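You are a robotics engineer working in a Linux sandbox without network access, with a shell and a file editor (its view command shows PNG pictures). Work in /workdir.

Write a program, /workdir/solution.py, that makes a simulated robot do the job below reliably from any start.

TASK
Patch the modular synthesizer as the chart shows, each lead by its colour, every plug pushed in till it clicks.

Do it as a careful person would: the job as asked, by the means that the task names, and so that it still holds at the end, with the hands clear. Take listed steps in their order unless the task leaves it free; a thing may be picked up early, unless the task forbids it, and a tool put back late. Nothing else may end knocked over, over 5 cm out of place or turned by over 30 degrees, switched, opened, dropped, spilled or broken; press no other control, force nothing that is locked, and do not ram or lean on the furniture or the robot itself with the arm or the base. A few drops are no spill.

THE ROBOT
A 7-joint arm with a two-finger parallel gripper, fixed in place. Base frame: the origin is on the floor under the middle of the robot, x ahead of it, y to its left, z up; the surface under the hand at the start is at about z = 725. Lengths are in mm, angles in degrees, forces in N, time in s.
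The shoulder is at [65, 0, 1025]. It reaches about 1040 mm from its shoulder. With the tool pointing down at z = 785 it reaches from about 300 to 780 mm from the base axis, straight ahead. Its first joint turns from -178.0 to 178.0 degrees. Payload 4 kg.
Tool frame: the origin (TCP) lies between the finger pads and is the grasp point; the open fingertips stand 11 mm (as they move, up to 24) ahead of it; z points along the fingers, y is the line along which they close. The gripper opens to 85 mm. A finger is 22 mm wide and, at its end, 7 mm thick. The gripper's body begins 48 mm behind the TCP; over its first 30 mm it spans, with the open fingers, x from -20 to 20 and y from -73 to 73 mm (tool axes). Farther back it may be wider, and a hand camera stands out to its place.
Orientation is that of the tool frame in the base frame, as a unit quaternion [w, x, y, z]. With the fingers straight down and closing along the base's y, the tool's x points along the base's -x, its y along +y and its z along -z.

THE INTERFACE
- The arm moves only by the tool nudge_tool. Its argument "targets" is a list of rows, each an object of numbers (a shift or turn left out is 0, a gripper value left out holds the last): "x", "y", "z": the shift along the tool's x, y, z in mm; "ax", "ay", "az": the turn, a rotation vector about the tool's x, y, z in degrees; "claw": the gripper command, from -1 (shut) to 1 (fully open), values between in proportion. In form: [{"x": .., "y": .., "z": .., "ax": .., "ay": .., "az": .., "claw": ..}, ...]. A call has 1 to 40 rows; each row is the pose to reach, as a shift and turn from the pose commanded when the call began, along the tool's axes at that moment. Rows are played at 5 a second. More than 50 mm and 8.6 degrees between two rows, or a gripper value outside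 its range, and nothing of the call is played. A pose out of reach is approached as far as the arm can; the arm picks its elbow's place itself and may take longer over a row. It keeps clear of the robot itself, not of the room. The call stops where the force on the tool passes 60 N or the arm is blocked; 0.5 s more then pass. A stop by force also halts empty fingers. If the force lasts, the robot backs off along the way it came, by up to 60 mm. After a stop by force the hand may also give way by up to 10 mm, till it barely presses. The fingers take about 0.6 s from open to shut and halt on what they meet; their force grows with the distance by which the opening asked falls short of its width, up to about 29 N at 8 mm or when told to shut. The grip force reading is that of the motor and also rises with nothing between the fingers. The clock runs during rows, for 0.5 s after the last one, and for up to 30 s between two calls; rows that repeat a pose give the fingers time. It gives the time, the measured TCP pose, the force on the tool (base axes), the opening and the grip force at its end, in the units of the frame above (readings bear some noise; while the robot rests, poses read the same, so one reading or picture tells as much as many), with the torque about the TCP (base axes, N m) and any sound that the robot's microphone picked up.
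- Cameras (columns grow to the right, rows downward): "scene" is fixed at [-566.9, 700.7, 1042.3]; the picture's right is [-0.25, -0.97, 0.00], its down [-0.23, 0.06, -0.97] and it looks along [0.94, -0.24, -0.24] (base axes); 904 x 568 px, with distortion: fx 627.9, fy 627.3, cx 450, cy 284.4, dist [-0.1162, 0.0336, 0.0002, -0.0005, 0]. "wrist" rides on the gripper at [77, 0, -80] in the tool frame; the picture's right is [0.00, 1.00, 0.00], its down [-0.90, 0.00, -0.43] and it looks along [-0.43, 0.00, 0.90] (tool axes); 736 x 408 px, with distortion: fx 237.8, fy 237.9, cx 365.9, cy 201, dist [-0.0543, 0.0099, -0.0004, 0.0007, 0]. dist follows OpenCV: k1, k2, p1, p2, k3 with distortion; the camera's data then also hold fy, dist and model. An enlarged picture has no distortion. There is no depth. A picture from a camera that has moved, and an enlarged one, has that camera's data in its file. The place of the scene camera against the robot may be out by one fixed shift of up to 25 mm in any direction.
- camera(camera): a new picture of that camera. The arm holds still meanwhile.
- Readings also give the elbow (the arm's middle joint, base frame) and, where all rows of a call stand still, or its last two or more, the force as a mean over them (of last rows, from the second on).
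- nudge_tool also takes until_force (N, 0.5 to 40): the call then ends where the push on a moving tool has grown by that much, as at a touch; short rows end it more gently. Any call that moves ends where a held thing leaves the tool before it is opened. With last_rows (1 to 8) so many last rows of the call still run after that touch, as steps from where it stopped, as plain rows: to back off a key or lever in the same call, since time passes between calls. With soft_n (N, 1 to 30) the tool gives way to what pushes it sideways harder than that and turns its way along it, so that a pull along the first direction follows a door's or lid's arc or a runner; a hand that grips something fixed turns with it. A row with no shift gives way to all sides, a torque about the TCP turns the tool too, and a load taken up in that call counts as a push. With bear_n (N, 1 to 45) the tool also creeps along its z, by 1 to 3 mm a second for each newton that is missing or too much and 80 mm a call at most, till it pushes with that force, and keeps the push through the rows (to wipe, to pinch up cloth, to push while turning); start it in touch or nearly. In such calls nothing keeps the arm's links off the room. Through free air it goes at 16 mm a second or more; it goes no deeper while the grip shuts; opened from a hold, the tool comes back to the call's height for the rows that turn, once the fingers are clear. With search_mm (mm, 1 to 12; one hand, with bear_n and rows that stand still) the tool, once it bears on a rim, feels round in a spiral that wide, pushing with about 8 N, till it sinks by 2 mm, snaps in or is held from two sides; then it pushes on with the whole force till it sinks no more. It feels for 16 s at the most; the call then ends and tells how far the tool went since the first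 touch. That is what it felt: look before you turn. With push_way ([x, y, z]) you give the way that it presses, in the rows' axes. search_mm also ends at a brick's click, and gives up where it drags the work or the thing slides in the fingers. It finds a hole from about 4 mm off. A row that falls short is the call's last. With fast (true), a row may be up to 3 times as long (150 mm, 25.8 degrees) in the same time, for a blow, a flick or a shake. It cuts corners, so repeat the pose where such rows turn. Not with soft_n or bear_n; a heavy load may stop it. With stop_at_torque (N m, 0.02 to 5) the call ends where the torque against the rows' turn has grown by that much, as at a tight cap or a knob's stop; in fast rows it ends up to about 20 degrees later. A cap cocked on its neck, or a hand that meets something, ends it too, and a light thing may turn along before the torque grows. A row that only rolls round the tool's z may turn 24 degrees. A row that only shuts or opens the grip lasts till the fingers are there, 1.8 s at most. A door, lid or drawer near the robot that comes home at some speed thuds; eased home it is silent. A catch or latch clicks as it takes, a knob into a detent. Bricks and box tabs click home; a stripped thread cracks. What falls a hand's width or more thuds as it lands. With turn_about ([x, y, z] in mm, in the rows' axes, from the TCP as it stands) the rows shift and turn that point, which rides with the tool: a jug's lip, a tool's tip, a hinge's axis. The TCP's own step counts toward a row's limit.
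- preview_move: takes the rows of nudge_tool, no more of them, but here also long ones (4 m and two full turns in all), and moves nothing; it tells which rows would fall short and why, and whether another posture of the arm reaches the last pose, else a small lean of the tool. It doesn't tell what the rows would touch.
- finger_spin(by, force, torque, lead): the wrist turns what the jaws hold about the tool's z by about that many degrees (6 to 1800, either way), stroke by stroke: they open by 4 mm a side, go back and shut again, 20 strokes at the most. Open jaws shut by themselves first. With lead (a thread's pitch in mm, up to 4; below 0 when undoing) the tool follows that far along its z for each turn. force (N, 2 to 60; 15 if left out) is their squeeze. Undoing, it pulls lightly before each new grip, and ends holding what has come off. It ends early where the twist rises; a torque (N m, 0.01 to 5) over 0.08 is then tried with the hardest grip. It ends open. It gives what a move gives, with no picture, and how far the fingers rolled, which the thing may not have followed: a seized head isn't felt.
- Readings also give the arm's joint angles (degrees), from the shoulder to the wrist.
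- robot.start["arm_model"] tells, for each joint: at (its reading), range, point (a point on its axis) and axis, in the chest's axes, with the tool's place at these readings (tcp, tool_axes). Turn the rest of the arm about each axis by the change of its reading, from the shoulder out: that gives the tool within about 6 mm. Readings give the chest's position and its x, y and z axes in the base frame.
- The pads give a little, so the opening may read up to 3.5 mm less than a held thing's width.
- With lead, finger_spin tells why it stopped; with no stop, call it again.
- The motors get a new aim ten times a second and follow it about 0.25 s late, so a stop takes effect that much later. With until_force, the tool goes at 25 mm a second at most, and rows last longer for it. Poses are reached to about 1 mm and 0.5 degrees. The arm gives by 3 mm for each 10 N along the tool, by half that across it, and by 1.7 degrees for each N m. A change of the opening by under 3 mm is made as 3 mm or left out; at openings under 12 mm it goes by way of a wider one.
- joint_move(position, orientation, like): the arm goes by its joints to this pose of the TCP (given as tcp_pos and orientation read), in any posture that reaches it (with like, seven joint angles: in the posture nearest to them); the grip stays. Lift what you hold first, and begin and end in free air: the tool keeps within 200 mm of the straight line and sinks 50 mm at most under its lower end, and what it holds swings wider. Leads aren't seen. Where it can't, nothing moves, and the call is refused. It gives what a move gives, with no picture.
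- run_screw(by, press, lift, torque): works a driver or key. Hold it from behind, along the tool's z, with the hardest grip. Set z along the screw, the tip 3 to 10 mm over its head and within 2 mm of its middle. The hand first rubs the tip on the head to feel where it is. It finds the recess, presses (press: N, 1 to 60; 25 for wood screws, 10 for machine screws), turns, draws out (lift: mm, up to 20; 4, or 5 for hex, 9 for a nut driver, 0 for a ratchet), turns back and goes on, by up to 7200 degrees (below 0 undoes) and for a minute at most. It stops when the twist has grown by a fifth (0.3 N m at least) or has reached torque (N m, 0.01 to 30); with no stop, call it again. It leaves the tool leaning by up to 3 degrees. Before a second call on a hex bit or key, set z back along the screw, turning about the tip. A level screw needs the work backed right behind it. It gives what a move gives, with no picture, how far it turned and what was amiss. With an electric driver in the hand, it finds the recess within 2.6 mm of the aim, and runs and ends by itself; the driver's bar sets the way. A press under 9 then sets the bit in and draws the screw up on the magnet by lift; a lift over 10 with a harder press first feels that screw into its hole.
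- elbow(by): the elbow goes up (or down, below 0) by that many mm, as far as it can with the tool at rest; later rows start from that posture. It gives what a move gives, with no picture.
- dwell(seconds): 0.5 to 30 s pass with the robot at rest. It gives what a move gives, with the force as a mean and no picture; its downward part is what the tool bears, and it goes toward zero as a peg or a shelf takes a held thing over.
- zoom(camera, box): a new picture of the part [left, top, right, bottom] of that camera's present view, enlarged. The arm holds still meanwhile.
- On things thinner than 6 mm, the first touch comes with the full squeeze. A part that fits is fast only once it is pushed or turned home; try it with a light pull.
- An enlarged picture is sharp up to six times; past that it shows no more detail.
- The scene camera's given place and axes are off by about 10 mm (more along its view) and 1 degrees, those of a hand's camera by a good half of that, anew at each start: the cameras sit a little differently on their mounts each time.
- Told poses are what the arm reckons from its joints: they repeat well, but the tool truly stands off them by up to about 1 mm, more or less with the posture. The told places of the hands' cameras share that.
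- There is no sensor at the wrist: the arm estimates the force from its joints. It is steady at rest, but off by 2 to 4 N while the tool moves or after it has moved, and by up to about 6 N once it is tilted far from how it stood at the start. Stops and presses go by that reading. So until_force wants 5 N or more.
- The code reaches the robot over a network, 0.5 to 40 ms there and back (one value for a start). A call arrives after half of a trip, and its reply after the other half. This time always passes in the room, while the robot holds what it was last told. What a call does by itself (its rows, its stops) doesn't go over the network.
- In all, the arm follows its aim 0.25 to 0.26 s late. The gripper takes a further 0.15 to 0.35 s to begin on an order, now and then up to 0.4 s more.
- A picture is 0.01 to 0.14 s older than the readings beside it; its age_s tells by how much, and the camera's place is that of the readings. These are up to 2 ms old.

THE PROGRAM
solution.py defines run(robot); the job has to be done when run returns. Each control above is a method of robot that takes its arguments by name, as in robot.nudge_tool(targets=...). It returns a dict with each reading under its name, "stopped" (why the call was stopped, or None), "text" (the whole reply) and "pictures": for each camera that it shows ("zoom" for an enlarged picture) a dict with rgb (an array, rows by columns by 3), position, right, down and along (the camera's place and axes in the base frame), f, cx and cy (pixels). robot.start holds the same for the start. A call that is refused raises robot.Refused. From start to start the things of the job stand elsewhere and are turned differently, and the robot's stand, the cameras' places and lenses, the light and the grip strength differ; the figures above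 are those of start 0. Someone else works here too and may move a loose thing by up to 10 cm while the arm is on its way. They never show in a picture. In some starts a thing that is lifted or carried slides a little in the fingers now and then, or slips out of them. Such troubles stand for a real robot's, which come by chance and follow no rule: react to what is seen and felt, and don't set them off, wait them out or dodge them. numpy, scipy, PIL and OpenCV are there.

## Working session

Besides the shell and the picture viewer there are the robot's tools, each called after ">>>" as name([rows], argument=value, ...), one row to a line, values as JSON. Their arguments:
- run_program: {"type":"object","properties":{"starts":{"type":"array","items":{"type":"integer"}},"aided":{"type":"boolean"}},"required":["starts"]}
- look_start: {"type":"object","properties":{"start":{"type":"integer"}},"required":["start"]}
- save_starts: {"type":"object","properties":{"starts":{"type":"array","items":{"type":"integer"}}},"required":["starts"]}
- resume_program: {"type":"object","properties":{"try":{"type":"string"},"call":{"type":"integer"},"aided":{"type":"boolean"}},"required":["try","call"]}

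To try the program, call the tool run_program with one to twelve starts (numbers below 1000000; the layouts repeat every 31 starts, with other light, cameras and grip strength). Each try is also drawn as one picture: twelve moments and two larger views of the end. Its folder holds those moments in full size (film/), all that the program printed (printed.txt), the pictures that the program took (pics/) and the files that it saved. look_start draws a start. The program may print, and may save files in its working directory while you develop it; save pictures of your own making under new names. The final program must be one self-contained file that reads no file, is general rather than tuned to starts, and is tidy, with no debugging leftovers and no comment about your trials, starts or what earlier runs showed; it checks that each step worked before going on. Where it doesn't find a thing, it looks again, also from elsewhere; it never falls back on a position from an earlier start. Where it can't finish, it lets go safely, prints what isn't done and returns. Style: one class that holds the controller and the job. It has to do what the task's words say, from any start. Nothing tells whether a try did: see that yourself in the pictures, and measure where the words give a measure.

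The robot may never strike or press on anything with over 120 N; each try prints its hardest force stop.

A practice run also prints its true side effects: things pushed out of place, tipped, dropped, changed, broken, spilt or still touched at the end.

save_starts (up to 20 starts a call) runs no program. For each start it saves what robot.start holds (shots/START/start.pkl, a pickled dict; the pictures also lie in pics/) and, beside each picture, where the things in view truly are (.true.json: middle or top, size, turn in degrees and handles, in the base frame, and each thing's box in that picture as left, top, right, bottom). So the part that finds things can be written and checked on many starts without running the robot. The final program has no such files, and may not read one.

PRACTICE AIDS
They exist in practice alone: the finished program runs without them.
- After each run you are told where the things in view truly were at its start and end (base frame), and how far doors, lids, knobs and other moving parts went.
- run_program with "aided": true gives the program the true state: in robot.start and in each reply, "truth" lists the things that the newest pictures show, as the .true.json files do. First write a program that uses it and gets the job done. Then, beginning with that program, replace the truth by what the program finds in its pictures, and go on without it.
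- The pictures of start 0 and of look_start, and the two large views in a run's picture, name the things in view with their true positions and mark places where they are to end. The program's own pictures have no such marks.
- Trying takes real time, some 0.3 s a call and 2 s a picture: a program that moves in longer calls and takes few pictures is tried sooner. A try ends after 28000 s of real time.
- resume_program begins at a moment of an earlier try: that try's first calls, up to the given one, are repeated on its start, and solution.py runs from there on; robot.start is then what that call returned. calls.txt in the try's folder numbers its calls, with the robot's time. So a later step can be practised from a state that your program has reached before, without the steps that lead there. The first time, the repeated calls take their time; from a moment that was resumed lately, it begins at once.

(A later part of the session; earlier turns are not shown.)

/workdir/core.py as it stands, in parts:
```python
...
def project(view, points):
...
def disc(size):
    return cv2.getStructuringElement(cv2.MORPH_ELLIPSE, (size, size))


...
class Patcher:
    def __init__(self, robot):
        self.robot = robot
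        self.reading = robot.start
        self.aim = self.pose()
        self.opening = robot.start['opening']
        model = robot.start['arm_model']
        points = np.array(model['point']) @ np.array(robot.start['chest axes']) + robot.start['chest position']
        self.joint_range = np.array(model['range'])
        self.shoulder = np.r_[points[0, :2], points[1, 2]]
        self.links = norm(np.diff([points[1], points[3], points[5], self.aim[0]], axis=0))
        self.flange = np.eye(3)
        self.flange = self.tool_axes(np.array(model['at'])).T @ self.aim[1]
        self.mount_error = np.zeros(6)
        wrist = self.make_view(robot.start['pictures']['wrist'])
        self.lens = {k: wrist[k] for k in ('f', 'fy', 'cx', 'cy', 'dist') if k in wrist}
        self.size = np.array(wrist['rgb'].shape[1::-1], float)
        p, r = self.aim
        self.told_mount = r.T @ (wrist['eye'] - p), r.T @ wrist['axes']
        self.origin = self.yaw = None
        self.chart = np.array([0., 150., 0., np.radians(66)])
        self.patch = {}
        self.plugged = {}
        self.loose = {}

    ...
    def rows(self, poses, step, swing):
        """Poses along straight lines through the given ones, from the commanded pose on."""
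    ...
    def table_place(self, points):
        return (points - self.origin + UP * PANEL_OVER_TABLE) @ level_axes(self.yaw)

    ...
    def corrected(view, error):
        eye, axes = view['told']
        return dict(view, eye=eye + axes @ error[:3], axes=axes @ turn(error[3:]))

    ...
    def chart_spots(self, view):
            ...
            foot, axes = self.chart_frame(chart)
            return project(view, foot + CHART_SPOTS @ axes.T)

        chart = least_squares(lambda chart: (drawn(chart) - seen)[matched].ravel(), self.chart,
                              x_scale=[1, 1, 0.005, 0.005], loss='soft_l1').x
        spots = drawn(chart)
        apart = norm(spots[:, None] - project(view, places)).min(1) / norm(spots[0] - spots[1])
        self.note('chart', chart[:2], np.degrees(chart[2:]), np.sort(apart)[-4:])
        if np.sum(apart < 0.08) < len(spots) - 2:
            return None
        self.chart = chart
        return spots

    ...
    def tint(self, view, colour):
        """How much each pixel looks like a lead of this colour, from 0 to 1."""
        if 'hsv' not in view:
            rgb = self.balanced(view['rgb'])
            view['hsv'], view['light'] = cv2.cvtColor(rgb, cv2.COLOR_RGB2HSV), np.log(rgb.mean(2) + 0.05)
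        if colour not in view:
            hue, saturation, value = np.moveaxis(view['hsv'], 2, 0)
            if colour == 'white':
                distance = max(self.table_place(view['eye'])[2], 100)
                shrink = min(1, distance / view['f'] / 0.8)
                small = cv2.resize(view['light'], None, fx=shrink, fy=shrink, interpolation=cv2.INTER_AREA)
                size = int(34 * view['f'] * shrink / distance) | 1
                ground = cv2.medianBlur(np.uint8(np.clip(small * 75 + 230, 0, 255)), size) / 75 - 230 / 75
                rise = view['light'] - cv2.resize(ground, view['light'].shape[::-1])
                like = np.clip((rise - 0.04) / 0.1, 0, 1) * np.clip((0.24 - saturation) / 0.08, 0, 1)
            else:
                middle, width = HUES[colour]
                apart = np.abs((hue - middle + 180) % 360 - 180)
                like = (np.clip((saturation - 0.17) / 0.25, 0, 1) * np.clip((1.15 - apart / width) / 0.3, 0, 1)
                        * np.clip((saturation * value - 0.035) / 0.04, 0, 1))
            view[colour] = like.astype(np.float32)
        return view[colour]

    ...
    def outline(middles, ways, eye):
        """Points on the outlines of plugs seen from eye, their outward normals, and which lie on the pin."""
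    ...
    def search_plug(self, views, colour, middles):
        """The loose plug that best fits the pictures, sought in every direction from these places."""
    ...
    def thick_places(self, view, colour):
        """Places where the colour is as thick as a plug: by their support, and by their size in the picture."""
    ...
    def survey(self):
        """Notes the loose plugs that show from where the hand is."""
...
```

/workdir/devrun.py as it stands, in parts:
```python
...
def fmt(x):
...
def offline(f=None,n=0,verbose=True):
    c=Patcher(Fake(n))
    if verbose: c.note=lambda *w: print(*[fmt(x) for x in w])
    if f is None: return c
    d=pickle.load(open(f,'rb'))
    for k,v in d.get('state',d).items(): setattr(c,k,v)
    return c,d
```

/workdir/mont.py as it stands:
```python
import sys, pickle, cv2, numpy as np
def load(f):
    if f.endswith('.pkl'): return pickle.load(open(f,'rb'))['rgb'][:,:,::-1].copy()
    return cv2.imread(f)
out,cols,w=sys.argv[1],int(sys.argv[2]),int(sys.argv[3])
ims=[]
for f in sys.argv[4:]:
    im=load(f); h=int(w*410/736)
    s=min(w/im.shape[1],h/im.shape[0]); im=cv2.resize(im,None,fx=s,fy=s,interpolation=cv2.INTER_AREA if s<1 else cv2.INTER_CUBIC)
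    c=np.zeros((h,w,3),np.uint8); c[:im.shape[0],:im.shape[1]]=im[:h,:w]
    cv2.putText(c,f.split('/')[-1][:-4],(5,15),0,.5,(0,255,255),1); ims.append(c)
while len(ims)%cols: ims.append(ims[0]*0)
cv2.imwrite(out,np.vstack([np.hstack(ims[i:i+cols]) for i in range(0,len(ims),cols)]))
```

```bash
c.patch={k:0 for k in list(HUES)+['white']}
for i in (5,9):
  v=c.corrected(d['views'][i],d['mount'])
  for col in c.patch:
    t=time.time()
    for a,b,e in c.thick_places(v,col)[:4]:
        m,w,sc=c.search_plug([v],col,np.array([a,b])); plug=dict(middle=m,way=w); t1=time.time(); P=c.plan(plug,[(1,1),(3,0)])
        print(col,fmt(c.table_place(m)),fmt(w@level_axes(c.yaw)),fmt(sc),fmt(e),fmt([(p[0],p[1]['angle'],p[2],p[3]['lean']) for p in P[:1]]),round(t1-t,2),round(time.time()-t1,2)); t=time.time()
E
python t.py | cut -c1-230
```

```text
chart [47.4 183.6] [-9.3 63.6] [0.04 0.04 0.06 0.27]
chart leads {'white': [(0, 0), (1, 0), (4, 0)], 'green': [(1, 1), (3, 0)], 'yellow': [(1, 2), (2, 0)], 'red': [(2, 1)], 'blue': [(3, 1), (5, 1)], 'purple': [(3, 2), (4, 1)], 'orange': [(4, 2), (5, 0)]}
0 2 False 0.05
chart [47.2 182.3] [-9.1 62.7] [0.03 0.03 0.03 0.03]
chart leads {'white': [(0, 0), (1, 0)], 'green': [(1, 1), (3, 0)], 'yellow': [(1, 2), (2, 0)], 'red': [(2, 1), (4, 0)], 'blue': [(3, 1), (5, 1)], 'purple': [(3, 2), (4, 1)], 'orange': [(4, 2), (5, 0)]}
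0 3 True 0.04
chart [74.9 171.6] [0.9 63.4] [0.04 0.04 0.06 0.99]
chart leads {'white': [(0, 0), (1, 0)], 'green': [(1, 1), (3, 0)], 'yellow': [(1, 2), (2, 0)], 'red': [(2, 1), (4, 0)], 'blue': [(3, 1), (5, 1)], 'purple': [(3, 2), (4, 1)], 'orange': [(4, 2), (5, 0)]}
2 2 True 0.04
chart [75.6 171.6] [0.7 62.9] [0.04 0.04 0.05 0.05]
chart leads {'white': [(0, 0), (1, 0)], 'green': [(1, 1), (3, 0)], 'yellow': [(1, 2), (2, 0)], 'red': [(2, 1), (4, 0)], 'blue': [(3, 1), (5, 1)], 'purple': [(3, 2), (4, 1)], 'orange': [(4, 2), (5, 0)]}
2 3 True 0.04
chart [39.1 178.1] [-6.5 63.2] [0.04 0.04 0.04 0.06]
chart leads {'white': [(0, 0), (1, 0)], 'green': [(1, 1), (3, 0)], 'yellow': [(1, 2), (2, 0)], 'red': [(2, 1), (4, 0)], 'blue': [(3, 1), (5, 1)], 'purple': [(3, 2), (4, 1)], 'orange': [(4, 2), (5, 0)]}
11 2 True 0.04
chart [39.7 179.2] [-6.5 63.8] [0.03 0.03 0.04 0.05]
chart leads {'white': [(0, 0), (1, 0)], 'green': [(1, 1), (3, 0)], 'yellow': [(1, 2), (2, 0)], 'red': [(2, 1), (4, 0)], 'blue': [(3, 1), (5, 1)], 'purple': [(3, 2), (4, 1)], 'orange': [(4, 2), (5, 0)]}
11 3 True 0.04
chart [44.3 168.6] [3.6 63.6] [0.03 0.04 0.96 0.97]
chart leads {'white': [(0, 0), (1, 0), (4, 0)], 'green': [(1, 1), (3, 0)], 'yellow': [(1, 2), (2, 0)], 'red': [(2, 1)], 'blue': [(3, 1), (5, 1)], 'purple': [(3, 2), (4, 1)], 'orange': [(4, 2), (5, 0)]}
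12 2 False 0.05
chart [45.2 168.1] [3.9 63.0] [0.04 0.04 0.04 0.05]
chart leads {'white': [(0, 0), (1, 0)], 'green': [(1, 1), (3, 0)], 'yellow': [(1, 2), (2, 0)], 'red': [(2, 1), (4, 0)], 'blue': [(3, 1), (5, 1)], 'purple': [(3, 2), (4, 1)], 'orange': [(4, 2), (5, 0)]}
12 3 True 0.04
chart [-4.8 139.6] [-2.1 62.3] [0.05 0.05 0.05 0.05]
chart leads {'white': [(0, 0), (1, 0)], 'green': [(1, 1), (3, 0)], 'yellow': [(1, 2), (2, 0)], 'red': [(2, 1), (4, 0)], 'blue': [(3, 1), (5, 1)], 'purple': [(3, 2), (4, 1)], 'orange': [(4, 2), (5, 0)]}
17 2 True 0.04
chart [-3.7 139.7] [-1.8 62.6] [0.04 0.04 0.16 1.04]
chart leads {'white': [(1, 0)], 'green': [(1, 1), (3, 0)], 'yellow': [(1, 2), (2, 0)], 'red': [(2, 1), (4, 0)], 'blue': [(3, 1), (5, 1)], 'purple': [(3, 2), (4, 1)], 'orange': [(4, 2), (5, 0)]}
17 3 False 0.04
chart [-38.3 187.8] [-2.9 62.7] [0.04 0.04 0.06 0.28]
chart leads {'white': [(0, 0), (1, 0)], 'green': [(1, 1), (3, 0)], 'yellow': [(1, 2), (2, 0)], 'red': [(2, 1), (4, 0)], 'blue': [(3, 1), (5, 1)], 'purple': [(3, 2), (4, 1)], 'orange': [(4, 2), (5, 0)]}
19 2 True 0.05
chart [-38.0 188.3] [-3.0 63.3] [0.04 0.05 1.07 1.12]
chart leads {'white': [(0, 0), (1, 0)], 'green': [(1, 1), (3, 0)], 'yellow': [(1, 2), (2, 0)], 'red': [(2, 1), (4, 0)], 'blue': [(3, 1), (5, 1)], 'purple': [(3, 2), (4, 1)], 'orange': [(4, 2), (5, 0)]}
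19 3 True 0.05
red [-265.6 -97.2 27.9] [0.91 -0.01 0.41] [0.76] 0.44 () 0.11 0.01
red [-266.1 -133.3 21.0] [0.91 -0.05 -0.42] [0.82] 0.50 ((18.13 30 (1 1) 40.00)) 0.07 0.08
orange [-169.6 50.1 80.2] [-0.17 0.90 0.40] [0.44] 0.50 ((41.96 35 (1 1) 140.00)) 0.1 0.11
orange [-167.4 42.6 73.2] [0.04 -0.96 0.26] [0.40] 0.61 () 0.07 0.02
orange [-167.6 44.5 74.1] [0.05 -0.97 0.24] [0.39] 1.52 () 0.07 0.02
orange [-199.0 -74.0 175.0] [-0.35 -0.44 0.83] [0.60] 2.09 () 0.06 0.01
yellow [-217.0 97.6 44.3] [0.90 0.21 -0.39] [0.77] 0.90 ((19.27 30 (1 1) 30.00)) 0.09 0.09
yellow [-214.3 126.6 49.7] [0.88 0.26 -0.39] [0.81] 1.13 ((18.88 30 (1 1) 30.00)) 0.07 0.09
blue [-219.0 44.7 30.6] [0.88 0.19 -0.43] [0.79] 0.29 ((18.05 30 (1 1) 40.00)) 0.09 0.08
blue [-217.7 80.7 29.1] [0.89 0.22 -0.39] [0.83] 0.46 ((18.82 30 (1 1) 30.00)) 0.07 0.09
white [-224.0 -45.7 8.2] [0.96 0.16 -0.24] [0.84] 0.46 ((23.36 45 (1 1) 40.00)) 0.09 0.08
white [-221.8 -4.4 152.2] [0.19 0.46 -0.87] [0.40] 0.64 ((11.87 30 (1 1) 30.00)) 0.08 0.1
white [-228.3 -8.3 8.5] [0.95 0.19 -0.26] [0.82] 0.69 ((20.93 40 (1 1) 40.00)) 0.07 0.08
white [-170.6 21.2 155.3] [-0.15 -0.72 0.68] [0.57] 0.90 () 0.07 0.01
orange [176.9 -19.5 133.1] [0.31 -0.50 0.81] [0.44] 0.58 () 0.09 0.01
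orange [225.3 -162.1 6.1] [-0.98 -0.20 -0.01] [0.74] 0.88 () 0.07 0.02
orange [225.4 -186.7 6.1] [-0.99 -0.10 -0.01] [0.75] 1.05 () 0.07 0.02
orange [160.4 -62.7 54.5] [0.08 0.07 0.99] [0.29] 2.38 () 0.07 0.01
green [236.9 -67.2 8.4] [-0.83 0.49 -0.25] [0.81] 0.49 ((31.18 45 (1 1) 120.00)) 0.08 0.08
green [263.2 -33.0 7.4] [-0.81 0.57 -0.17] [0.79] 0.57 ((30.95 40 (1 1) 130.00)) 0.07 0.08
purple [237.0 91.8 7.1] [-0.92 0.38 -0.14] [0.78] 0.43 ((63.10 40 (1 1) 160.00)) 0.08 0.04
purple [225.3 55.9 6.7] [-0.93 0.35 -0.10] [0.77] 0.58 () 0.06 0.02
white [144.9 63.4 96.1] [0.10 0.43 -0.90] [0.52] 0.08 ((15.11 30 (1 1) 50.00)) 0.09 0.1
white [156.4 -61.8 92.4] [0.51 -0.01 0.86] [0.60] 0.62 () 0.08 0.01
white [66.3 100.9 93.4] [-0.76 0.56 -0.34] [0.54] 1.32 ((24.15 30 (1 1) 120.00)) 0.07 0.08
white [233.0 69.7 12.3] [-0.50 0.59 -0.63] [0.31] 1.44 ((24.38 30 (1 1) 110.00)) 0.07 0.08
```

```bash
cd /workdir && cat > t.py <<'E'
from devrun import *
d=pickle.load(open(f'runs/010_start19/survey.pkl','rb'))
c=offline(n=19); c.origin,c.yaw=d['origin'],d['yaw']
v=c.corrected(d['views'][5],d['mount']); rows=[]
for col in ('red','yellow','blue','white'):
    a,b,e=c.thick_places(v,col)[0]
    m,w,sc=c.search_plug([v],col,np.array([a,b])); x,y=project(v,m).astype(int)
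    crop=lambda im: cv2.resize(im[y-22:y+22,x-50:x+50],None,fx=4,fy=4,interpolation=cv2.INTER_CUBIC)
    im=crop(v['rgb'][:,:,::-1].copy()); t=cv2.cvtColor(crop(np.uint8(v[col]*255)),cv2.COLOR_GRAY2BGR); o=im.copy()
    for px,py in project(v,c.outline(m[None],w[None],v['eye'])[0][0]): cv2.circle(o,(int((px-x+50.5)*4),int((py-y+22.5)*4)),1,(255,0,255),-1)
    rows.append(np.hstack([im,t,o]))
cv2.imwrite('v/a.png',np.vstack(rows))
E
python t.py
```

```text
(no output)
```

View /workdir/v/a.png

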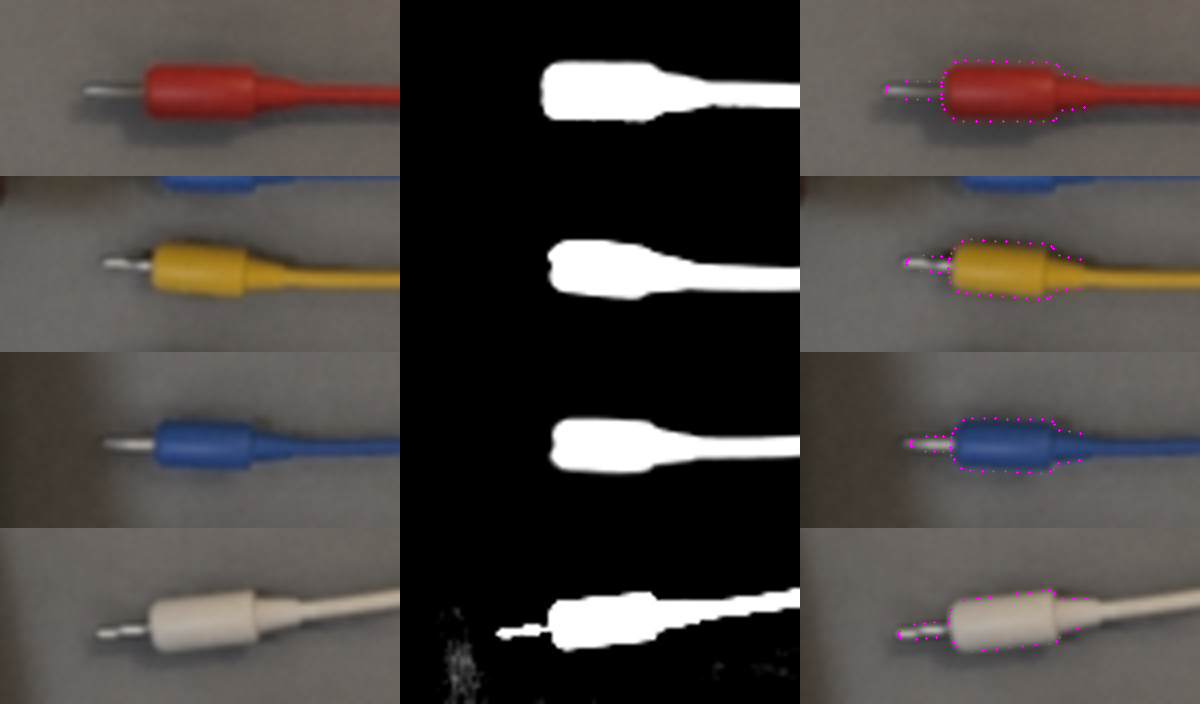

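```bash
cd /workdir && python - <<'E'
s=open('core.py').read()
s=s.replace('''                like = (np.clip((saturation - 0.17) / 0.25, 0, 1) * np.clip((1.15 - apart / width) / 0.3, 0, 1)
                        * np.clip((saturation * value - 0.035) / 0.04, 0, 1))
''','''                chroma = saturation * value
                like = (np.clip((saturation - 0.17) / 0.2, 0, 1) * np.clip((1.15 - apart / width) / 0.3, 0, 1)
                        * np.clip((chroma - 0.025) / 0.03, 0, 1))
                like = np.minimum(like, np.clip(2 * chroma / (cv2.dilate(chroma * like, disc(7)) + 1e-3) - 0.5, 0, 1))
''')
s=s.replace("np.radians(66)","np.radians(63)")
s=s.replace("if np.sum(apart < 0.08) < len(spots) - 2:","if apart.max() > 0.12:")
open('core.py','w').write(s)
E
cat > t.py <<'E'
from devrun import *
for s in (0,12,19):
  d=pickle.load(open(f'runs/010_start{s}/survey.pkl','rb'))
  c=offline(n=s); c.origin,c.yaw=d['origin'],d['yaw']
  v=c.corrected(d['views'][5],d['mount'])
  for col in ('red','yellow','blue','white'):
    o=[]
    for a,b,e in c.thick_places(v,col)[:3]:
        m,w,sc=c.search_plug([v],col,np.array([a,b])); o.append(fmt([c.table_place(m),w[2],sc[0]]))
    print(col,*o)
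E
python t.py
```

```text
red ([-231.7 -143.7 10.4] 0.41 0.65) ([-251.9 -112.2 6.0] 0.03 0.60)
yellow ([-232.5 181.0 6.0] 0.01 0.58) ([-242.1 144.1 6.0] 0.01 0.58)
blue ([-234.1 67.5 10.9] 0.45 0.61) ([-241.3 30.7 11.1] 0.46 0.61)
white ([-146.7 61.4 90.1] -0.19 0.53) ([-85.6 71.5 90.0] 0.38 0.56) ([-227.7 -59.6 5.9] -0.03 0.58)
red ([-130.6 -177.2 9.2] -0.32 0.77) ([-143.6 -142.6 5.8] -0.02 0.71)
yellow ([-233.9 183.0 7.7] -0.18 0.69)
blue ([-275.4 20.7 10.9] -0.49 0.64) ([-259.8 -13.0 11.0] -0.50 0.65)
white ([-226.1 -103.9 7.2] -0.16 0.75) ([-176.1 13.6 147.8] 0.90 0.59) ([-224.5 -65.5 6.2] -0.05 0.69)
red ([-267.3 -134.7 8.9] 0.27 0.72) ([-267.0 -97.1 8.8] 0.27 0.68)
yellow ([-213.6 123.0 8.1] -0.22 0.68)
blue ([-216.3 93.3 8.4] -0.25 0.71) ([-217.5 55.8 8.2] -0.23 0.70)
white ([-224.0 -45.7 8.2] -0.24 0.84) ([-221.8 -4.4 152.2] -0.87 0.40) ([-228.3 -8.3 8.5] -0.26 0.82)
```

>>> run_program(starts=[2,19,12])

```text
start 2: the program ran to its end; ended at 800 s after 699 calls; force stops 0; side effects: none; picture: runs/011_start2/film.png
truly, at the start (base frame, mm): patch lead middle [370.0, 327.0, 728.0]; patch plug middle [341.0, 218.0, 731.0], turned 90.0 degrees; patch plug middle [379.0, 214.0, 731.0], turned 159.0 degrees; patch lead middle [602.0, 381.0, 728.0]; patch plug middle [553.0, 279.0, 731.0], turned 2.0 degrees; patch plug middle [590.0, 269.0, 731.0], turned 36.0 degrees; patch lead middle [423.0, -327.0, 728.0]; patch plug middle [410.0, -215.0, 731.0], turned 147.0 degrees; patch plug middle [448.0, -217.0, 731.0], turned 153.0 degrees; patch lead middle [306.0, 245.0, 728.0]; patch plug middle [264.0, 140.0, 731.0], turned 143.0 degrees; patch plug middle [301.0, 132.0, 731.0], turned 154.0 degrees; patch lead middle [511.0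, -323.0, 728.0]; patch plug middle [499.0, -210.0, 731.0], turned 29.0 degrees; patch plug middle [537.0, -212.0, 731.0], turned 20.0 degrees; patch lead middle [447.0, 338.0, 728.0]
truly, at the end (base frame, mm): patch lead middle [290.0, 47.0, 732.0]; patch plug middle [326.0, 155.0, 731.0], turned -30.0 degrees; patch plug middle [375.0, 102.0, 771.0], turned 179.0 degrees; patch lead middle [602.0, 381.0, 728.0]; patch plug middle [553.0, 279.0, 731.0], turned 2.0 degrees; patch plug middle [590.0, 269.0, 731.0], turned 36.0 degrees; patch lead middle [423.0, -327.0, 728.0]; patch plug middle [410.0, -215.0, 731.0], turned 147.0 degrees; patch plug middle [448.0, -217.0, 731.0], turned 153.0 degrees; patch lead middle [434.0, -13.0, 802.0]; patch plug middle [448.0, -72.0, 804.0], turned -150.0 degrees; patch plug middle [292.0, 46.0, 738.0], turned 16.0 degrees; patch lead middle [511.0, -323.0, 728.0]; patch plug middle [499.0, -210.0, 731.0], turned 29.0 degrees; patch plug middle [537.0, -212.0, 731.0], turned 20.0 degrees; patch lead middle [374.0, -67.0, 887.0]
plugged 3
real 1558 cpu 67 calls 699

start 19: the program ran to its end; ended at 1197 s after 1129 calls; force stops 0; side effects: none; picture: runs/011_start19/film.png
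truly, at the start (base frame, mm): patch lead middle [601.0, -128.0, 728.0]; patch plug middle [526.0, -213.0, 731.0], turned 77.0 degrees; patch plug middle [558.0, -233.0, 731.0], turned 134.0 degrees; patch lead middle [743.0, -259.0, 728.0]; patch plug middle [652.0, -327.0, 731.0], turned -25.0 degrees; patch plug middle [679.0, -353.0, 731.0], turned 8.0 degrees; patch lead middle [127.0, -618.0, 729.0]; patch plug middle [227.0, -560.0, 731.0], turned -67.0 degrees; patch plug middle [238.0, -602.0, 731.0], turned -71.0 degrees; patch lead middle [566.0, -49.0, 728.0]; patch plug middle [482.0, -124.0, 731.0], turned 117.0 degrees; patch plug middle [512.0, -148.0, 731.0], turned 128.0 degrees; patch lead middle [248.0, -704.0, 728.0]; patch plug middle [330.0, -626.0, 731.0], turned -24.0 degrees; patch plug middle [351.0, -658.0, 731.0], turned -32.0 degrees; patch lead middle [688.0, -208.0, 728.0]
truly, at the end (base frame, mm): patch lead middle [460.0, -327.0, 787.0]; patch plug middle [417.0, -241.0, 736.0], turned 55.0 degrees; patch plug middle [484.0, -233.0, 741.0], turned 7.0 degrees; patch lead middle [743.0, -259.0, 728.0]; patch plug middle [652.0, -327.0, 731.0], turned -25.0 degrees; patch plug middle [679.0, -353.0, 731.0], turned 8.0 degrees; patch lead middle [127.0, -618.0, 729.0]; patch plug middle [227.0, -560.0, 731.0], turned -67.0 degrees; patch plug middle [238.0, -602.0, 731.0], turned -71.0 degrees; patch lead middle [351.0, -416.0, 826.0]; patch plug middle [436.0, -394.0, 790.0], turned -117.0 degrees; patch plug middle [403.0, -495.0, 809.0], turned 34.0 degrees; patch lead middle [248.0, -704.0, 728.0]; patch plug middle [330.0, -626.0, 731.0], turned -24.0 degrees; patch plug middle [351.0, -658.0, 731.0], turned -32.0 degrees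; patch lead middle [688.0, -208.0, 728.0]
plugged 1
real 2155 cpu 128 calls 1129

start 12: the program ran to its end; ended at 1092 s after 1045 calls; force stops 0; side effects: none; picture: runs/011_start12/film.png
truly, at the start (base frame, mm): patch lead middle [641.0, -77.0, 729.0]; patch plug middle [543.0, -133.0, 731.0], turned 130.0 degrees; patch plug middle [567.0, -163.0, 731.0], turned 130.0 degrees; patch lead middle [757.0, -235.0, 728.0]; patch plug middle [702.0, -333.0, 731.0], turned -1.0 degrees; patch plug middle [738.0, -346.0, 731.0], turned 32.0 degrees; patch lead middle [146.0, -563.0, 728.0]; patch plug middle [215.0, -473.0, 731.0], turned 124.0 degrees; patch plug middle [241.0, -501.0, 731.0], turned 107.0 degrees; patch lead middle [492.0, -50.0, 728.0]; patch plug middle [423.0, -140.0, 731.0], turned 128.0 degrees; patch plug middle [456.0, -157.0, 731.0], turned 139.0 degrees; patch lead middle [238.0, -650.0, 728.0]; patch plug middle [346.0, -615.0, 731.0], turned -38.0 degrees; patch lead middle [694.0, -87.0, 728.0]; patch plug middle [630.0, -180.0, 731.0], turned 9.0 degrees
truly, at the end (base frame, mm): patch lead middle [612.0, -295.0, 773.0]; patch plug middle [516.0, -233.0, 771.0], turned -135.0 degrees; patch plug middle [543.0, -218.0, 731.0], turned -136.0 degrees; patch lead middle [757.0, -235.0, 728.0]; patch plug middle [702.0, -333.0, 731.0], turned -1.0 degrees; patch plug middle [738.0, -346.0, 731.0], turned 32.0 degrees; patch lead middle [146.0, -563.0, 728.0]; patch plug middle [218.0, -476.0, 731.0], turned 121.0 degrees; patch plug middle [241.0, -501.0, 731.0], turned 107.0 degrees; patch lead middle [500.0, -251.0, 792.0]; patch plug middle [401.0, -179.0, 732.0], turned 65.0 degrees; patch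 plug middle [457.0, -339.0, 790.0], turned -113.0 degrees; patch lead middle [238.0, -650.0, 728.0]; patch plug middle [328.0, -581.0, 731.0], turned -30.0 degrees; patch plug middle [346.0, -615.0, 731.0], turned -38.0 degrees; patch lead middle [414.0, -255.0, 780.0]
plugged 3
real 2125 cpu 109 calls 1045
```

```bash
cd /workdir; sed -n 1,110p runs/011_start2/log.txt | cut -c1-220
```

```text
8 panel 11 0.10 [417.1 10.6 781.2] -2.04 [0.5 -0.7 6.8] [72 9 58 123 7 44 -144]
9    preview 9 would fall short: row 7, 8, 9 (row 7: joint 6, 7 at its end (1 is at the shoulder); short by 1.0 mm and 58.0 degrees; another posture of the arm reaches the last pose)
10    preview 9 would fall short: row 7, 8, 9 (row 7: joint 6, 7 at its end (1 is at the shoulder); short by 1.0 mm and 38.0 degrees; another posture of the arm reaches the last pose)
11    preview 9 would fall short: row 7, 8, 9 (row 7: joint 6, 7 at its end (1 is at the shoulder); short by 2.0 mm and 36.0 degrees; another posture of the arm reaches the last pose)
12    preview 8 would fall short: row 8 (row 8: joint 6, 7 at its end (1 is at the shoulder); short by 2.0 mm and 48.0 degrees; another posture of the arm reaches the last pose)
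13    preview 9 would fall short: row 6, 7, 8 (row 6: joint 6, 7 at its end (1 is at the shoulder); short by 3.0 mm and 61.0 degrees; another posture of the arm reaches the last pose)
17 panel 13 0.11 [416.7 4.4 781.5] -2.20 [-3.1 -5.3 5.4] [66 27 26 121 27 54 -59]
18    preview 5 would fall short: row 5 (row 5: joint 4 at its end (1 is at the shoulder); short by 6.0 mm and 74.0 degrees; another posture of the arm reaches the last pose)
22 panel 12 0.11 [416.8 4.1 781.1] -2.21 [-3.1 -5.5 5.9] [-27 11 -9 125 -19 36 154]
25 panel 13 0.09 [416.9 3.9 780.6] -2.12 [-3.3 -5.6 6.4] [-12 42 -1 72 -6 91 129]
26    preview 9 would fall short: row 8, 9 (row 8: joint 6, 7 at its end (1 is at the shoulder); short by 1.0 mm and 33.0 degrees; another posture of the arm reaches the last pose)
27    preview 9 would fall short: row 7, 8 (row 7: joint 6, 7 at its end (1 is at the shoulder); short by 1.0 mm and 39.0 degrees; another posture of the arm reaches the last pose)
28    preview 9 would fall short: row 7, 8 (row 7: joint 6, 7 at its end (1 is at the shoulder); short by 1.0 mm and 36.0 degrees; another posture of the arm reaches the last pose)
29    preview 7 would fall short: row 7 (row 7: joint 6, 7 at its end (1 is at the shoulder); short by 1.0 mm and 38.0 degrees; another posture of the arm reaches the last pose)
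30    preview 9 would fall short: row 7, 8 (row 7: joint 6, 7 at its end (1 is at the shoulder); short by 2.0 mm and 37.0 degrees; another posture of the arm reaches the last pose)
34 panel 15 0.11 [416.8 3.9 780.6] -2.14 [-3.3 -5.7 6.3] [-12 16 30 127 -43 58 31]
38 panel 12 0.10 [416.8 3.9 780.6] -2.11 [-3.3 -5.6 6.4] [-95 -65 -61 141 -72 65 -63]
42 chart [75.5 167.5] [0.8 60.8] [0.05 0.06 0.06 0.08]
42 chart leads {'white': [(0, 0), (1, 0)], 'green': [(1, 1), (3, 0)], 'yellow': [(1, 2), (2, 0)], 'red': [(2, 1), (4, 0)], 'blue': [(3, 1), (5, 1)], 'purple': [(3, 2), (4, 1)], 'orange': [(4, 2), (5, 0)]}
43    preview 4 would fall short: row 4 (row 4: joint 1 at its end (1 is at the shoulder); short by 20.0 mm and 3.0 degrees; another posture of the arm reaches the last pose)
46 chart [73.6 165.1] [1.0 59.9] [0.05 0.05 0.08 0.08]
46 chart leads {'white': [(0, 0), (1, 0)], 'green': [(1, 1), (3, 0)], 'yellow': [(1, 2), (2, 0)], 'red': [(2, 1), (4, 0)], 'blue': [(3, 1), (5, 1)], 'purple': [(3, 2), (4, 1)], 'orange': [(4, 2), (5, 0)]}
52 ===== white ((0 0) (1 0)) 66.70
61 in sight white ((0.69 [-426.1 -269.0 6.0]) (0.84 [-212.8 -84.6 8.0]) (0.87 [-210.6 -46.2 7.0]))
61 plans ((430.59 0) (-31.35 1) (-32.42 2))
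65 confirm [0.84 0.83] [-211.0 -46.3 6.6] [1.00 -0.07 0.01] was [-210.6 -46.2 7.0] [0.99 0.05 -0.12]
66 plan 60.45 40 [77 77 49 75 -16 83 -129] (1 0) 10.00 6.51 [-22 38 -0 123 -65 46 5]
69 hover [0.79 0.82 0.83] [-210.9 -46.1 6.6] [1.00 -0.07 0.01]
71 at grasp True [0.33 0.48 0.15] [-3.3 -0.7 -0.3]
72 shut 12.10 31.00
73 held [0.75] tip [8.4 0.3 49.1] angle 29.64 0.33 was [12.6 0.4 44.9] 39.78
75 held [0.69] tip [8.0 -0.1 49.0] angle 29.65 -3.11 was [8.4 0.3 49.1] 29.64
76 carry 80.00 29.54 [-97 -88 -96 74 -37 98 -104]
80 held [0.54] tip [8.5 0.1 50.7] angle 28.88 -0.61 was [8.0 -0.1 49.0] 29.65
82 held [0.46] tip [16.9 0.6 58.4] angle 33.84 0.19 was [8.5 0.1 50.7] 28.88
82 ring True [0.24 -0.13 0.00] tip [1.4 3.9 -1.2]
83 above [0.5 -0.1 3.6] [-0.3 -3.0 0.3]
84 touch [0.2 -0.6 -8.9] [0.6 -3.7 0.2] None
86 push [0.5 -0.0 -11.5] [0.8 -1.9 0.4] None
87 push [0.7 -0.0 -12.7] [-0.37 -0.94 -0.19] None
88 push [0.2 -0.3 -13.6] [0.1 -1.1 3.4] None
89 push [0.2 -0.4 -13.6] [0.1 -2.7 7.4] None
90 push [0.3 -0.5 -13.6] [1.5 -2.5 12.7] None
91 push [0.2 -0.5 -13.6] [0.7 -2.7 18.4] None
92 push [0.1 -1.8 -14.5] [0.4 -3.3 22.3] None
93 push [-0.9 -2.6 -15.3] [0.9 -4.6 24.7] None
94 push [-1.0 -4.1 -18.1] [1.3 -6.8 24.3] None
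94 FAILED white (1 0) [-143 -52 -120 97 -46 78 27]
99 ===== white ((0 0) (1 0)) 124.30
108 in sight white ((0.68 [-434.9 -241.0 6.0]) (0.52 [-240.9 -238.6 58.5]) (0.62 [-100.2 -263.4 29.0]) (0.66 [-294.8 -233.1 100.7]))
108 plans ((432.16 0) (448.02 1) (-40.35 2) (-41.32 3))
112 confirm [0.53 0.61] [-297.1 -230.6 112.6] [0.27 0.49 0.83] was [-294.8 -233.1 100.7] [0.69 0.54 -0.48]
112 NO PLAN
113 ===== white ((0 0) (1 0)) 136.90
122 in sight white ((0.69 [-379.7 -296.2 6.0]) (0.60 [-219.4 -316.4 11.6]) (0.58 [5.0 -404.1 10.5]) (0.50 [0.9 -248.2 12.5]))
122 plans ((-14.15 0) (440.33 1) (442.12 2) (449.51 3))
125 confirm [0.61 0.56] [-361.5 -297.3 54.7] [-0.23 0.06 -0.97] was [-379.7 -296.2 6.0] [-0.31 0.95 0.00]
126 plan 16.88 30 [101 40 0 110 34 48 8] (0 0) 220.00 9.77 [53 40 -0 129 81 46 -6]
128 hover [0.21 0.62 0.56] [-361.7 -297.4 56.4] [-0.25 0.07 -0.97]
129 ===== white ((0 0) (1 0)) 149.60
138 in sight white ((0.62 [-269.2 -275.8 63.6]) (0.77 [122.5 -58.1 46.6]))
138 plans ((-38.75 0) (-5.47 1))
142 confirm [0.50 0.54] [-283.0 -278.1 87.8] [0.76 0.08 -0.64] was [-269.2 -275.8 63.6] [0.72 0.02 -0.69]
143 plan 21.02 30 [64 49 0 90 -7 82 -98] (0 0) 80.00 4.54 [12 37 0 101 -9 51 -17]
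145 hover [0.03 0.50 0.54] [-283.1 -278.1 87.7] [0.76 0.08 -0.64]
146 ===== yellow ((1 2) (2 0)) 164.90
152 in sight yellow ((0.91 [-281.9 126.6 8.5]) (0.93 [-273.0 163.1 8.5]))
152 plans ((-44.25 0) (-50.41 1))
155 confirm [0.85 0.88] [-273.0 163.0 6.3] [0.96 -0.26 0.06] was [-273.0 163.1 8.5] [0.94 -0.19 -0.27]
155 NO PLAN
156 ===== yellow ((1 2) (2 0)) 173.50
162 in sight yellow ((0.91 [-273.1 163.1 8.6]) (0.88 [-282.0 126.6 8.6]))
162 plans ((-45.09 0) (-38.95 1))
165 confirm [0.86 0.87] [-272.9 162.9 6.8] [0.96 -0.26 0.07] was [-273.1 163.1 8.6] [0.94 -0.21 -0.29]
165 NO PLAN
166 ===== yellow ((1 2) (2 0)) 182.10
172 in sight yellow ((0.91 [-272.9 163.0 8.6]) (0.88 [-281.9 126.6 8.8]))
172 plans ((-45.15 0) (-39.74 1))
175 confirm [0.83 0.87] [-273.0 163.2 6.2] [0.97 -0.22 -0.03] was [-272.9 163.0 8.6] [0.94 -0.21 -0.29]
175 NO PLAN
176 ===== yellow ((1 2) (2 0)) 190.70
182 in sight yellow ((0.91 [-272.8 163.2 8.7]) (0.88 [-281.9 126.6 8.7]))
182 plans ((-45.29 0) (-39.70 1))
185 confirm [0.86 0.87] [-272.8 163.0 6.8] [0.96 -0.26 0.08] was [-272.8 163.2 8.7] [0.93 -0.21 -0.29]
185 NO PLAN
186 ===== green ((1 1) (3 0)) 199.10
193 in sight green ((0.89 [221.6 38.6 8.5]) (0.88 [221.3 0.9 8.1]))
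193 plans ((-54.45 0) (-49.62 1))
194    preview 9 would fall short: row 8, 9 (row 8: joint 6, 7 at its end (1 is at the shoulder); short by 3.0 mm and 50.0 degrees; another posture of the arm reaches the last pose)
195    preview 9 would fall short: row 8, 9 (row 8: joint 6, 7 at its end (1 is at the shoulder); short by 2.0 mm and 29.0 degrees; another posture of the arm reaches the last pose)
196    preview 9 would fall short: row 7, 8 (row 7: joint 6, 7 at its end (1 is at the shoulder); short by 0.0 mm and 15.0 degrees; another posture of the arm reaches the last pose)
200 confirm [0.86 0.87] [221.5 38.8 6.2] [-1.00 0.02 -0.04] was [221.6 38.6 8.5] [-0.96 0.02 -0.29]
200 NO PLAN
201 ===== green ((1 1) (3 0)) 215.40
208 in sight green ((0.89 [221.7 38.8 6.4]) (0.86 [221.5 0.9 8.2]))
208 plans ((411.30 0) (-38.34 1))
209    preview 10 would fall short: row 5, 6, 7, 8, 9, 10 (row 5: joint 1 at its end (1 is at the shoulder); short by 16.0 mm and 15.0 degrees; another posture of the arm reaches the last pose)
214 confirm [0.79 0.85] [221.3 0.9 6.3] [-1.00 0.02 0.04] was [221.5 0.9 8.2] [-0.97 -0.02 -0.26]
214 NO PLAN
215 ===== green ((1 1) (3 0)) 238.50
223 in sight green ((0.89 [221.6 38.7 6.3]) (0.87 [221.3 0.7 8.4]))
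223 plans ((-33.45 0) (-40.26 1))
224    preview 9 would fall short: row 4, 5, 6, 7, 8, 9 (row 4: joint 1 at its end (1 is at the shoulder); short by 12.0 mm and 14.0 degrees; another posture of the arm reaches the last pose)
229 confirm [0.79 0.85] [221.2 0.8 6.5] [-1.00 0.02 0.04] was [221.3 0.7 8.4] [-0.96 -0.02 -0.27]
229 NO PLAN
230 ===== green ((1 1) (3 0)) 264.30
238 in sight green ((0.90 [221.8 38.6 6.2]) (0.86 [221.5 0.7 8.3]))
238 plans ((410.49 0) (-39.36 1))
239    preview 9 would fall short: row 4, 5, 6, 7, 8, 9 (row 4: joint 1 at its end (1 is at the shoulder); short by 12.0 mm and 14.0 degrees; another posture of the arm reaches the last pose)
244 confirm [0.79 0.85] [221.4 0.6 6.3] [-1.00 0.02 0.03] was [221.5 0.7 8.3] [-0.96 -0.02 -0.26]
```

```bash
cd /workdir && cd runs/011_start2/d && python ../../../mont.py /workdir/v/a.png 3 620 0069_hover* $(ls 007[35]_held*.jpg 008[02]_held*.jpg 0085_touch*.jpg) 2>&1 | tail -1; python ../../../mont.py /workdir/v/a.png 3 620 0069_hover*.jpg $(ls 007[35]_held*.jpg 008[02]_held*.jpg 0085_touch*.jpg); cd /workdir; for s in 2 12 19; do grep -E "held|touch|INSERTED|FAILED|shut|  plan " runs/011_start$s/log.txt | cut -c1-120 | head -42; echo; done
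```

```text
KeyError: 'rgb'
72 shut 12.10 31.00
73 held [0.75] tip [8.4 0.3 49.1] angle 29.64 0.33 was [12.6 0.4 44.9] 39.78
75 held [0.69] tip [8.0 -0.1 49.0] angle 29.65 -3.11 was [8.4 0.3 49.1] 29.64
80 held [0.54] tip [8.5 0.1 50.7] angle 28.88 -0.61 was [8.0 -0.1 49.0] 29.65
82 held [0.46] tip [16.9 0.6 58.4] angle 33.84 0.19 was [8.5 0.1 50.7] 28.88
84 touch [0.2 -0.6 -8.9] [0.6 -3.7 0.2] None
94 FAILED white (1 0) [-143 -52 -120 97 -46 78 27]
265 shut 12.10 31.00
266 held [0.63] tip [14.9 0.2 44.6] angle 43.84 -0.08 was [15.5 -0.0 43.8] 44.75
268 held [0.68] tip [15.2 0.0 44.6] angle 46.40 -0.56 was [14.9 0.2 44.6] 43.84
273 held [0.68] tip [15.3 0.3 44.6] angle 46.68 -0.41 was [15.2 0.0 44.6] 46.40
275 held [0.64] tip [19.0 -0.1 39.5] angle 58.06 -0.99 was [15.3 0.3 44.6] 46.68
277 touch [0.17 -0.36 -0.15] [-0.1 -2.3 3.3] None
280 held [0.62] tip [22.4 0.1 33.1] angle 70.94 -0.63 was [19.0 -0.1 39.5] 58.06
282 held [0.20] tip [17.1 0.3 27.6] angle 78.77 -0.39 was [22.4 0.1 33.1] 70.94
284 touch [0.3 -0.3 2.4] [-0.8 -2.1 1.1] None
287 held [0.01] tip [16.9 2.8 27.5] angle 78.91 0.80 was [17.1 0.3 27.6] 78.77
287 FAILED red (4 0) [-46 70 5 85 -49 100 4]
310 shut 12.10 30.70
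311 held [0.62] tip [23.6 0.4 31.9] angle 70.49 -0.04 was [16.0 -0.1 43.5] 44.50
313 held [0.64] tip [25.0 -0.9 27.8] angle 78.10 -4.11 was [23.6 0.4 31.9] 70.49
335 shut 12.10 30.70
336 held [0.56] tip [24.3 0.1 32.1] angle 69.90 -0.81 was [16.5 0.1 43.8] 44.43
338 held [0.68] tip [26.5 -1.1 26.1] angle 81.14 -4.20 was [24.3 0.1 32.1] 69.90
360 shut 12.10 31.10
361 held [0.64] tip [13.1 0.8 46.7] angle 38.01 0.56 was [14.1 -0.2 45.1] 39.78
363 held [0.67] tip [12.4 0.2 47.7] angle 38.33 -0.22 was [13.1 0.8 46.7] 38.01
367 held [0.67] tip [13.4 0.4 46.6] angle 40.76 0.18 was [12.4 0.2 47.7] 38.33
369 held [0.70] tip [12.4 0.5 47.9] angle 38.45 -0.20 was [13.4 0.4 46.6] 40.76
371 touch [-0.32 -0.92 -0.82] [0.5 -3.1 2.4] None
374 held [0.67] tip [13.6 0.6 46.4] angle 40.91 0.15 was [12.4 0.5 47.9] 38.45
376 held [0.71] tip [13.4 0.3 46.5] angle 40.55 -0.17 was [13.6 0.6 46.4] 40.91
378 touch [-1.4 -0.4 -7.8] [-1.1 -3.5 6.9] None
384 INSERTED red (4 0) [-30 45 22 114 -61 69 12]
451 shut 12.10 31.00
452 held [0.69] tip [12.7 0.4 46.3] angle 37.32 0.00 was [15.7 1.6 43.0] 45.09
454 held [0.71] tip [11.3 -0.1 47.8] angle 34.64 -0.34 was [12.7 0.4 46.3] 37.32
459 held [0.70] tip [13.2 0.3 46.5] angle 42.57 -0.01 was [11.3 -0.1 47.8] 34.64
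461 held [0.69] tip [14.2 0.5 45.0] angle 43.98 -0.12 was [13.2 0.3 46.5] 42.57
463 touch [0.19 -0.43 -0.04] [0.6 -1.4 2.3] None
466 held [0.67] tip [13.3 0.5 46.1] angle 42.66 0.01 was [14.2 0.5 45.0] 43.98
468 held [0.69] tip [13.4 0.5 46.7] angle 42.71 -0.07 was [13.3 0.5 46.1] 42.66

95 shut 11.70 30.50
96 held [0.70] tip [14.7 0.8 44.5] angle 42.76 1.94 was [16.0 -0.0 43.4] 45.11
98 held [0.66] tip [14.5 0.6 44.9] angle 41.97 3.78 was [14.7 0.8 44.5] 42.76
103 held [0.49] tip [11.2 1.0 53.8] angle 28.94 1.85 was [14.5 0.6 44.9] 41.97
105 held [0.45] tip [18.3 -2.4 62.0] angle 31.89 -4.44 was [11.2 1.0 53.8] 28.94
107 touch [0.9 -0.7 -9.4] [-0.05 -0.48 -0.68] None
112 FAILED white (1 0) [-21 57 60 95 -81 82 -19]
555 shut 12.00 29.90
556 held [0.63] tip [7.8 0.4 45.7] angle 30.72 0.79 was [7.6 -0.2 46.0] 30.09
558 held [0.63] tip [7.0 0.6 46.1] angle 29.18 0.85 was [7.8 0.4 45.7] 30.72
563 held [0.78] tip [7.8 0.1 46.4] angle 32.31 -0.12 was [7.0 0.6 46.1] 29.18
565 held [0.74] tip [9.2 0.1 44.8] angle 36.39 -0.11 was [7.8 0.1 46.4] 32.31
567 touch [0.9 0.1 -7.3] [-0.2 -0.2 5.8] None
574 INSERTED red (2 1) [-45 51 22 83 -46 69 -8]
678 shut 12.00 30.40
679 held [0.70] tip [13.1 -0.2 44.8] angle 39.56 0.17 was [13.3 -0.1 44.6] 39.98
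681 held [0.68] tip [13.3 0.6 45.3] angle 39.24 0.31 was [13.1 -0.2 44.8] 39.56
686 held [0.72] tip [13.5 0.0 45.3] angle 40.33 0.41 was [13.3 0.6 45.3] 39.24
688 held [0.71] tip [13.5 0.1 45.2] angle 40.43 0.71 was [13.5 0.0 45.3] 40.33
690 touch [-0.2 0.1 -7.6] [-2.2 -1.9 5.9] None
696 INSERTED blue (3 1) [-91 72 -66 75 32 70 -58]
728 shut 0.00 20.20
799 shut 12.00 29.80
800 held [0.64] tip [15.3 0.2 43.4] angle 45.16 -0.14 was [15.3 0.5 43.7] 44.90
802 held [0.70] tip [15.2 0.1 43.3] angle 45.15 -0.31 was [15.3 0.2 43.4] 45.16
808 held [0.68] tip [15.1 -0.0 43.5] angle 44.84 -0.40 was [15.2 0.1 43.3] 45.15
810 held [0.67] tip [14.9 0.7 44.0] angle 43.93 0.07 was [15.1 -0.0 43.5] 44.84
812 touch [1.5 1.4 -7.4] [2.6 3.1 4.7] None
818 INSERTED orange (4 2) [14 63 43 127 104 20 -33]
908 shut 12.00 30.10
909 held [0.73] tip [12.7 1.0 47.6] angle 36.92 1.52 was [10.0 -0.2 45.7] 35.10
911 held [0.74] tip [12.4 1.0 47.8] angle 36.33 1.46 was [12.7 1.0 47.6] 36.92
916 held [0.76] tip [12.2 1.3 48.5] angle 35.48 1.66 was [12.4 1.0 47.8] 36.33
918 held [0.76] tip [14.2 1.1 46.5] angle 41.57 1.34 was [12.2 1.3 48.5] 35.48
920 touch [0.4 0.7 -7.3] [1.9 1.6 5.7] None
931 FAILED orange (5 0) [-60 68 -17 38 16 98 1]
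1019 shut 12.00 30.00
1020 held [0.76] tip [6.7 1.2 47.4] angle 27.86 1.53 was [7.5 0.3 46.6] 29.85
1022 held [0.77] tip [6.3 0.6 46.9] angle 27.91 1.05 was [6.7 1.2 47.4] 27.86
1026 held [0.73] tip [9.3 0.7 45.4] angle 37.70 0.43 was [6.3 0.6 46.9] 27.91
1028 held [0.81] tip [7.1 0.7 47.5] angle 32.33 0.54 was [9.3 0.7 45.4] 37.70
1030 touch [0.3 -0.2 -5.5] [1.1 0.4 7.2] None

89 shut 12.00 27.50
90 held [0.70] tip [4.3 -0.2 49.7] angle 25.21 -1.24 was [7.5 -0.4 46.0] 29.80
92 held [0.72] tip [4.0 0.6 50.2] angle 25.72 0.44 was [4.3 -0.2 49.7] 25.21
96 held [0.51] tip [4.6 -1.3 67.4] angle 17.67 -2.66 was [4.0 0.6 50.2] 25.72
98 held [0.59] tip [-3.4 0.6 64.7] angle 3.57 1.08 was [4.6 -1.3 67.4] 17.67
100 touch [0.1 -1.2 -9.4] [-2.3 0.1 -0.4] None
105 FAILED white (0 0) [-24 37 22 103 -41 26 -44]
558 shut 12.00 28.20
559 held [0.64] tip [10.2 -0.7 46.3] angle 34.40 -1.93 was [10.3 0.3 45.7] 35.19
561 held [0.76] tip [10.3 -0.7 45.9] angle 34.46 -1.85 was [10.2 -0.7 46.3] 34.40
566 held [0.75] tip [11.0 -0.0 45.8] angle 34.66 -1.11 was [10.3 -0.7 45.9] 34.46
568 held [0.78] tip [11.0 -0.6 45.7] angle 34.57 -1.11 was [11.0 -0.0 45.8] 34.66
570 touch [-0.6 -0.1 -7.7] [-4.2 -1.6 5.3] None
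576 INSERTED red (2 1) [-86 61 -43 77 5 58 -46]
598 shut 12.00 27.60
599 held [0.73] tip [9.3 -0.3 47.4] angle 31.46 -0.51 was [9.8 -0.2 46.8] 34.64
601 held [0.68] tip [9.1 -1.0 47.3] angle 31.08 -1.33 was [9.3 -0.3 47.4] 31.46
606 held [0.79] tip [14.4 -0.5 43.3] angle 43.21 -0.69 was [9.1 -1.0 47.3] 31.08
608 held [0.84] tip [10.2 -0.3 47.3] angle 33.01 -0.60 was [14.4 -0.5 43.3] 43.21
610 touch [-0.1 0.3 -4.1] [-1.3 0.2 1.9] None
622 FAILED red (4 0) [-52 49 -23 98 82 51 19]
655 shut 12.00 28.40
656 held [0.69] tip [6.5 -0.6 46.6] angle 28.27 -1.43 was [7.0 -0.3 45.3] 30.09
658 held [0.75] tip [7.4 -0.5 45.9] angle 30.44 -0.87 was [6.5 -0.6 46.6] 28.27
662 held [0.77] tip [6.6 -0.1 46.1] angle 29.05 -0.63 was [7.4 -0.5 45.9] 30.44
664 held [0.79] tip [7.3 0.1 46.2] angle 30.14 -0.62 was [6.6 -0.1 46.1] 29.05
666 touch [0.1 0.9 -8.0] [-0.9 -1.7 5.3] None
676 FAILED red (4 0) [-61 64 -23 45 23 85 5]
696 shut 12.00 27.70
697 held [0.71] tip [3.7 -0.5 47.0] angle 19.52 -0.84 was [7.0 -0.1 45.6] 30.25
699 held [0.81] tip [6.5 -0.3 44.9] angle 26.00 -0.51 was [3.7 -0.5 47.0] 19.52
703 held [0.78] tip [6.8 0.1 45.2] angle 26.28 -0.53 was [6.5 -0.3 44.9] 26.00
705 held [0.77] tip [6.8 -0.0 44.9] angle 26.60 -0.50 was [6.8 0.1 45.2] 26.28
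707 touch [0.1 0.5 -3.1] [-2.0 -0.3 1.8] None
720 FAILED red (4 0) [-55 48 -24 93 68 48 26]
```

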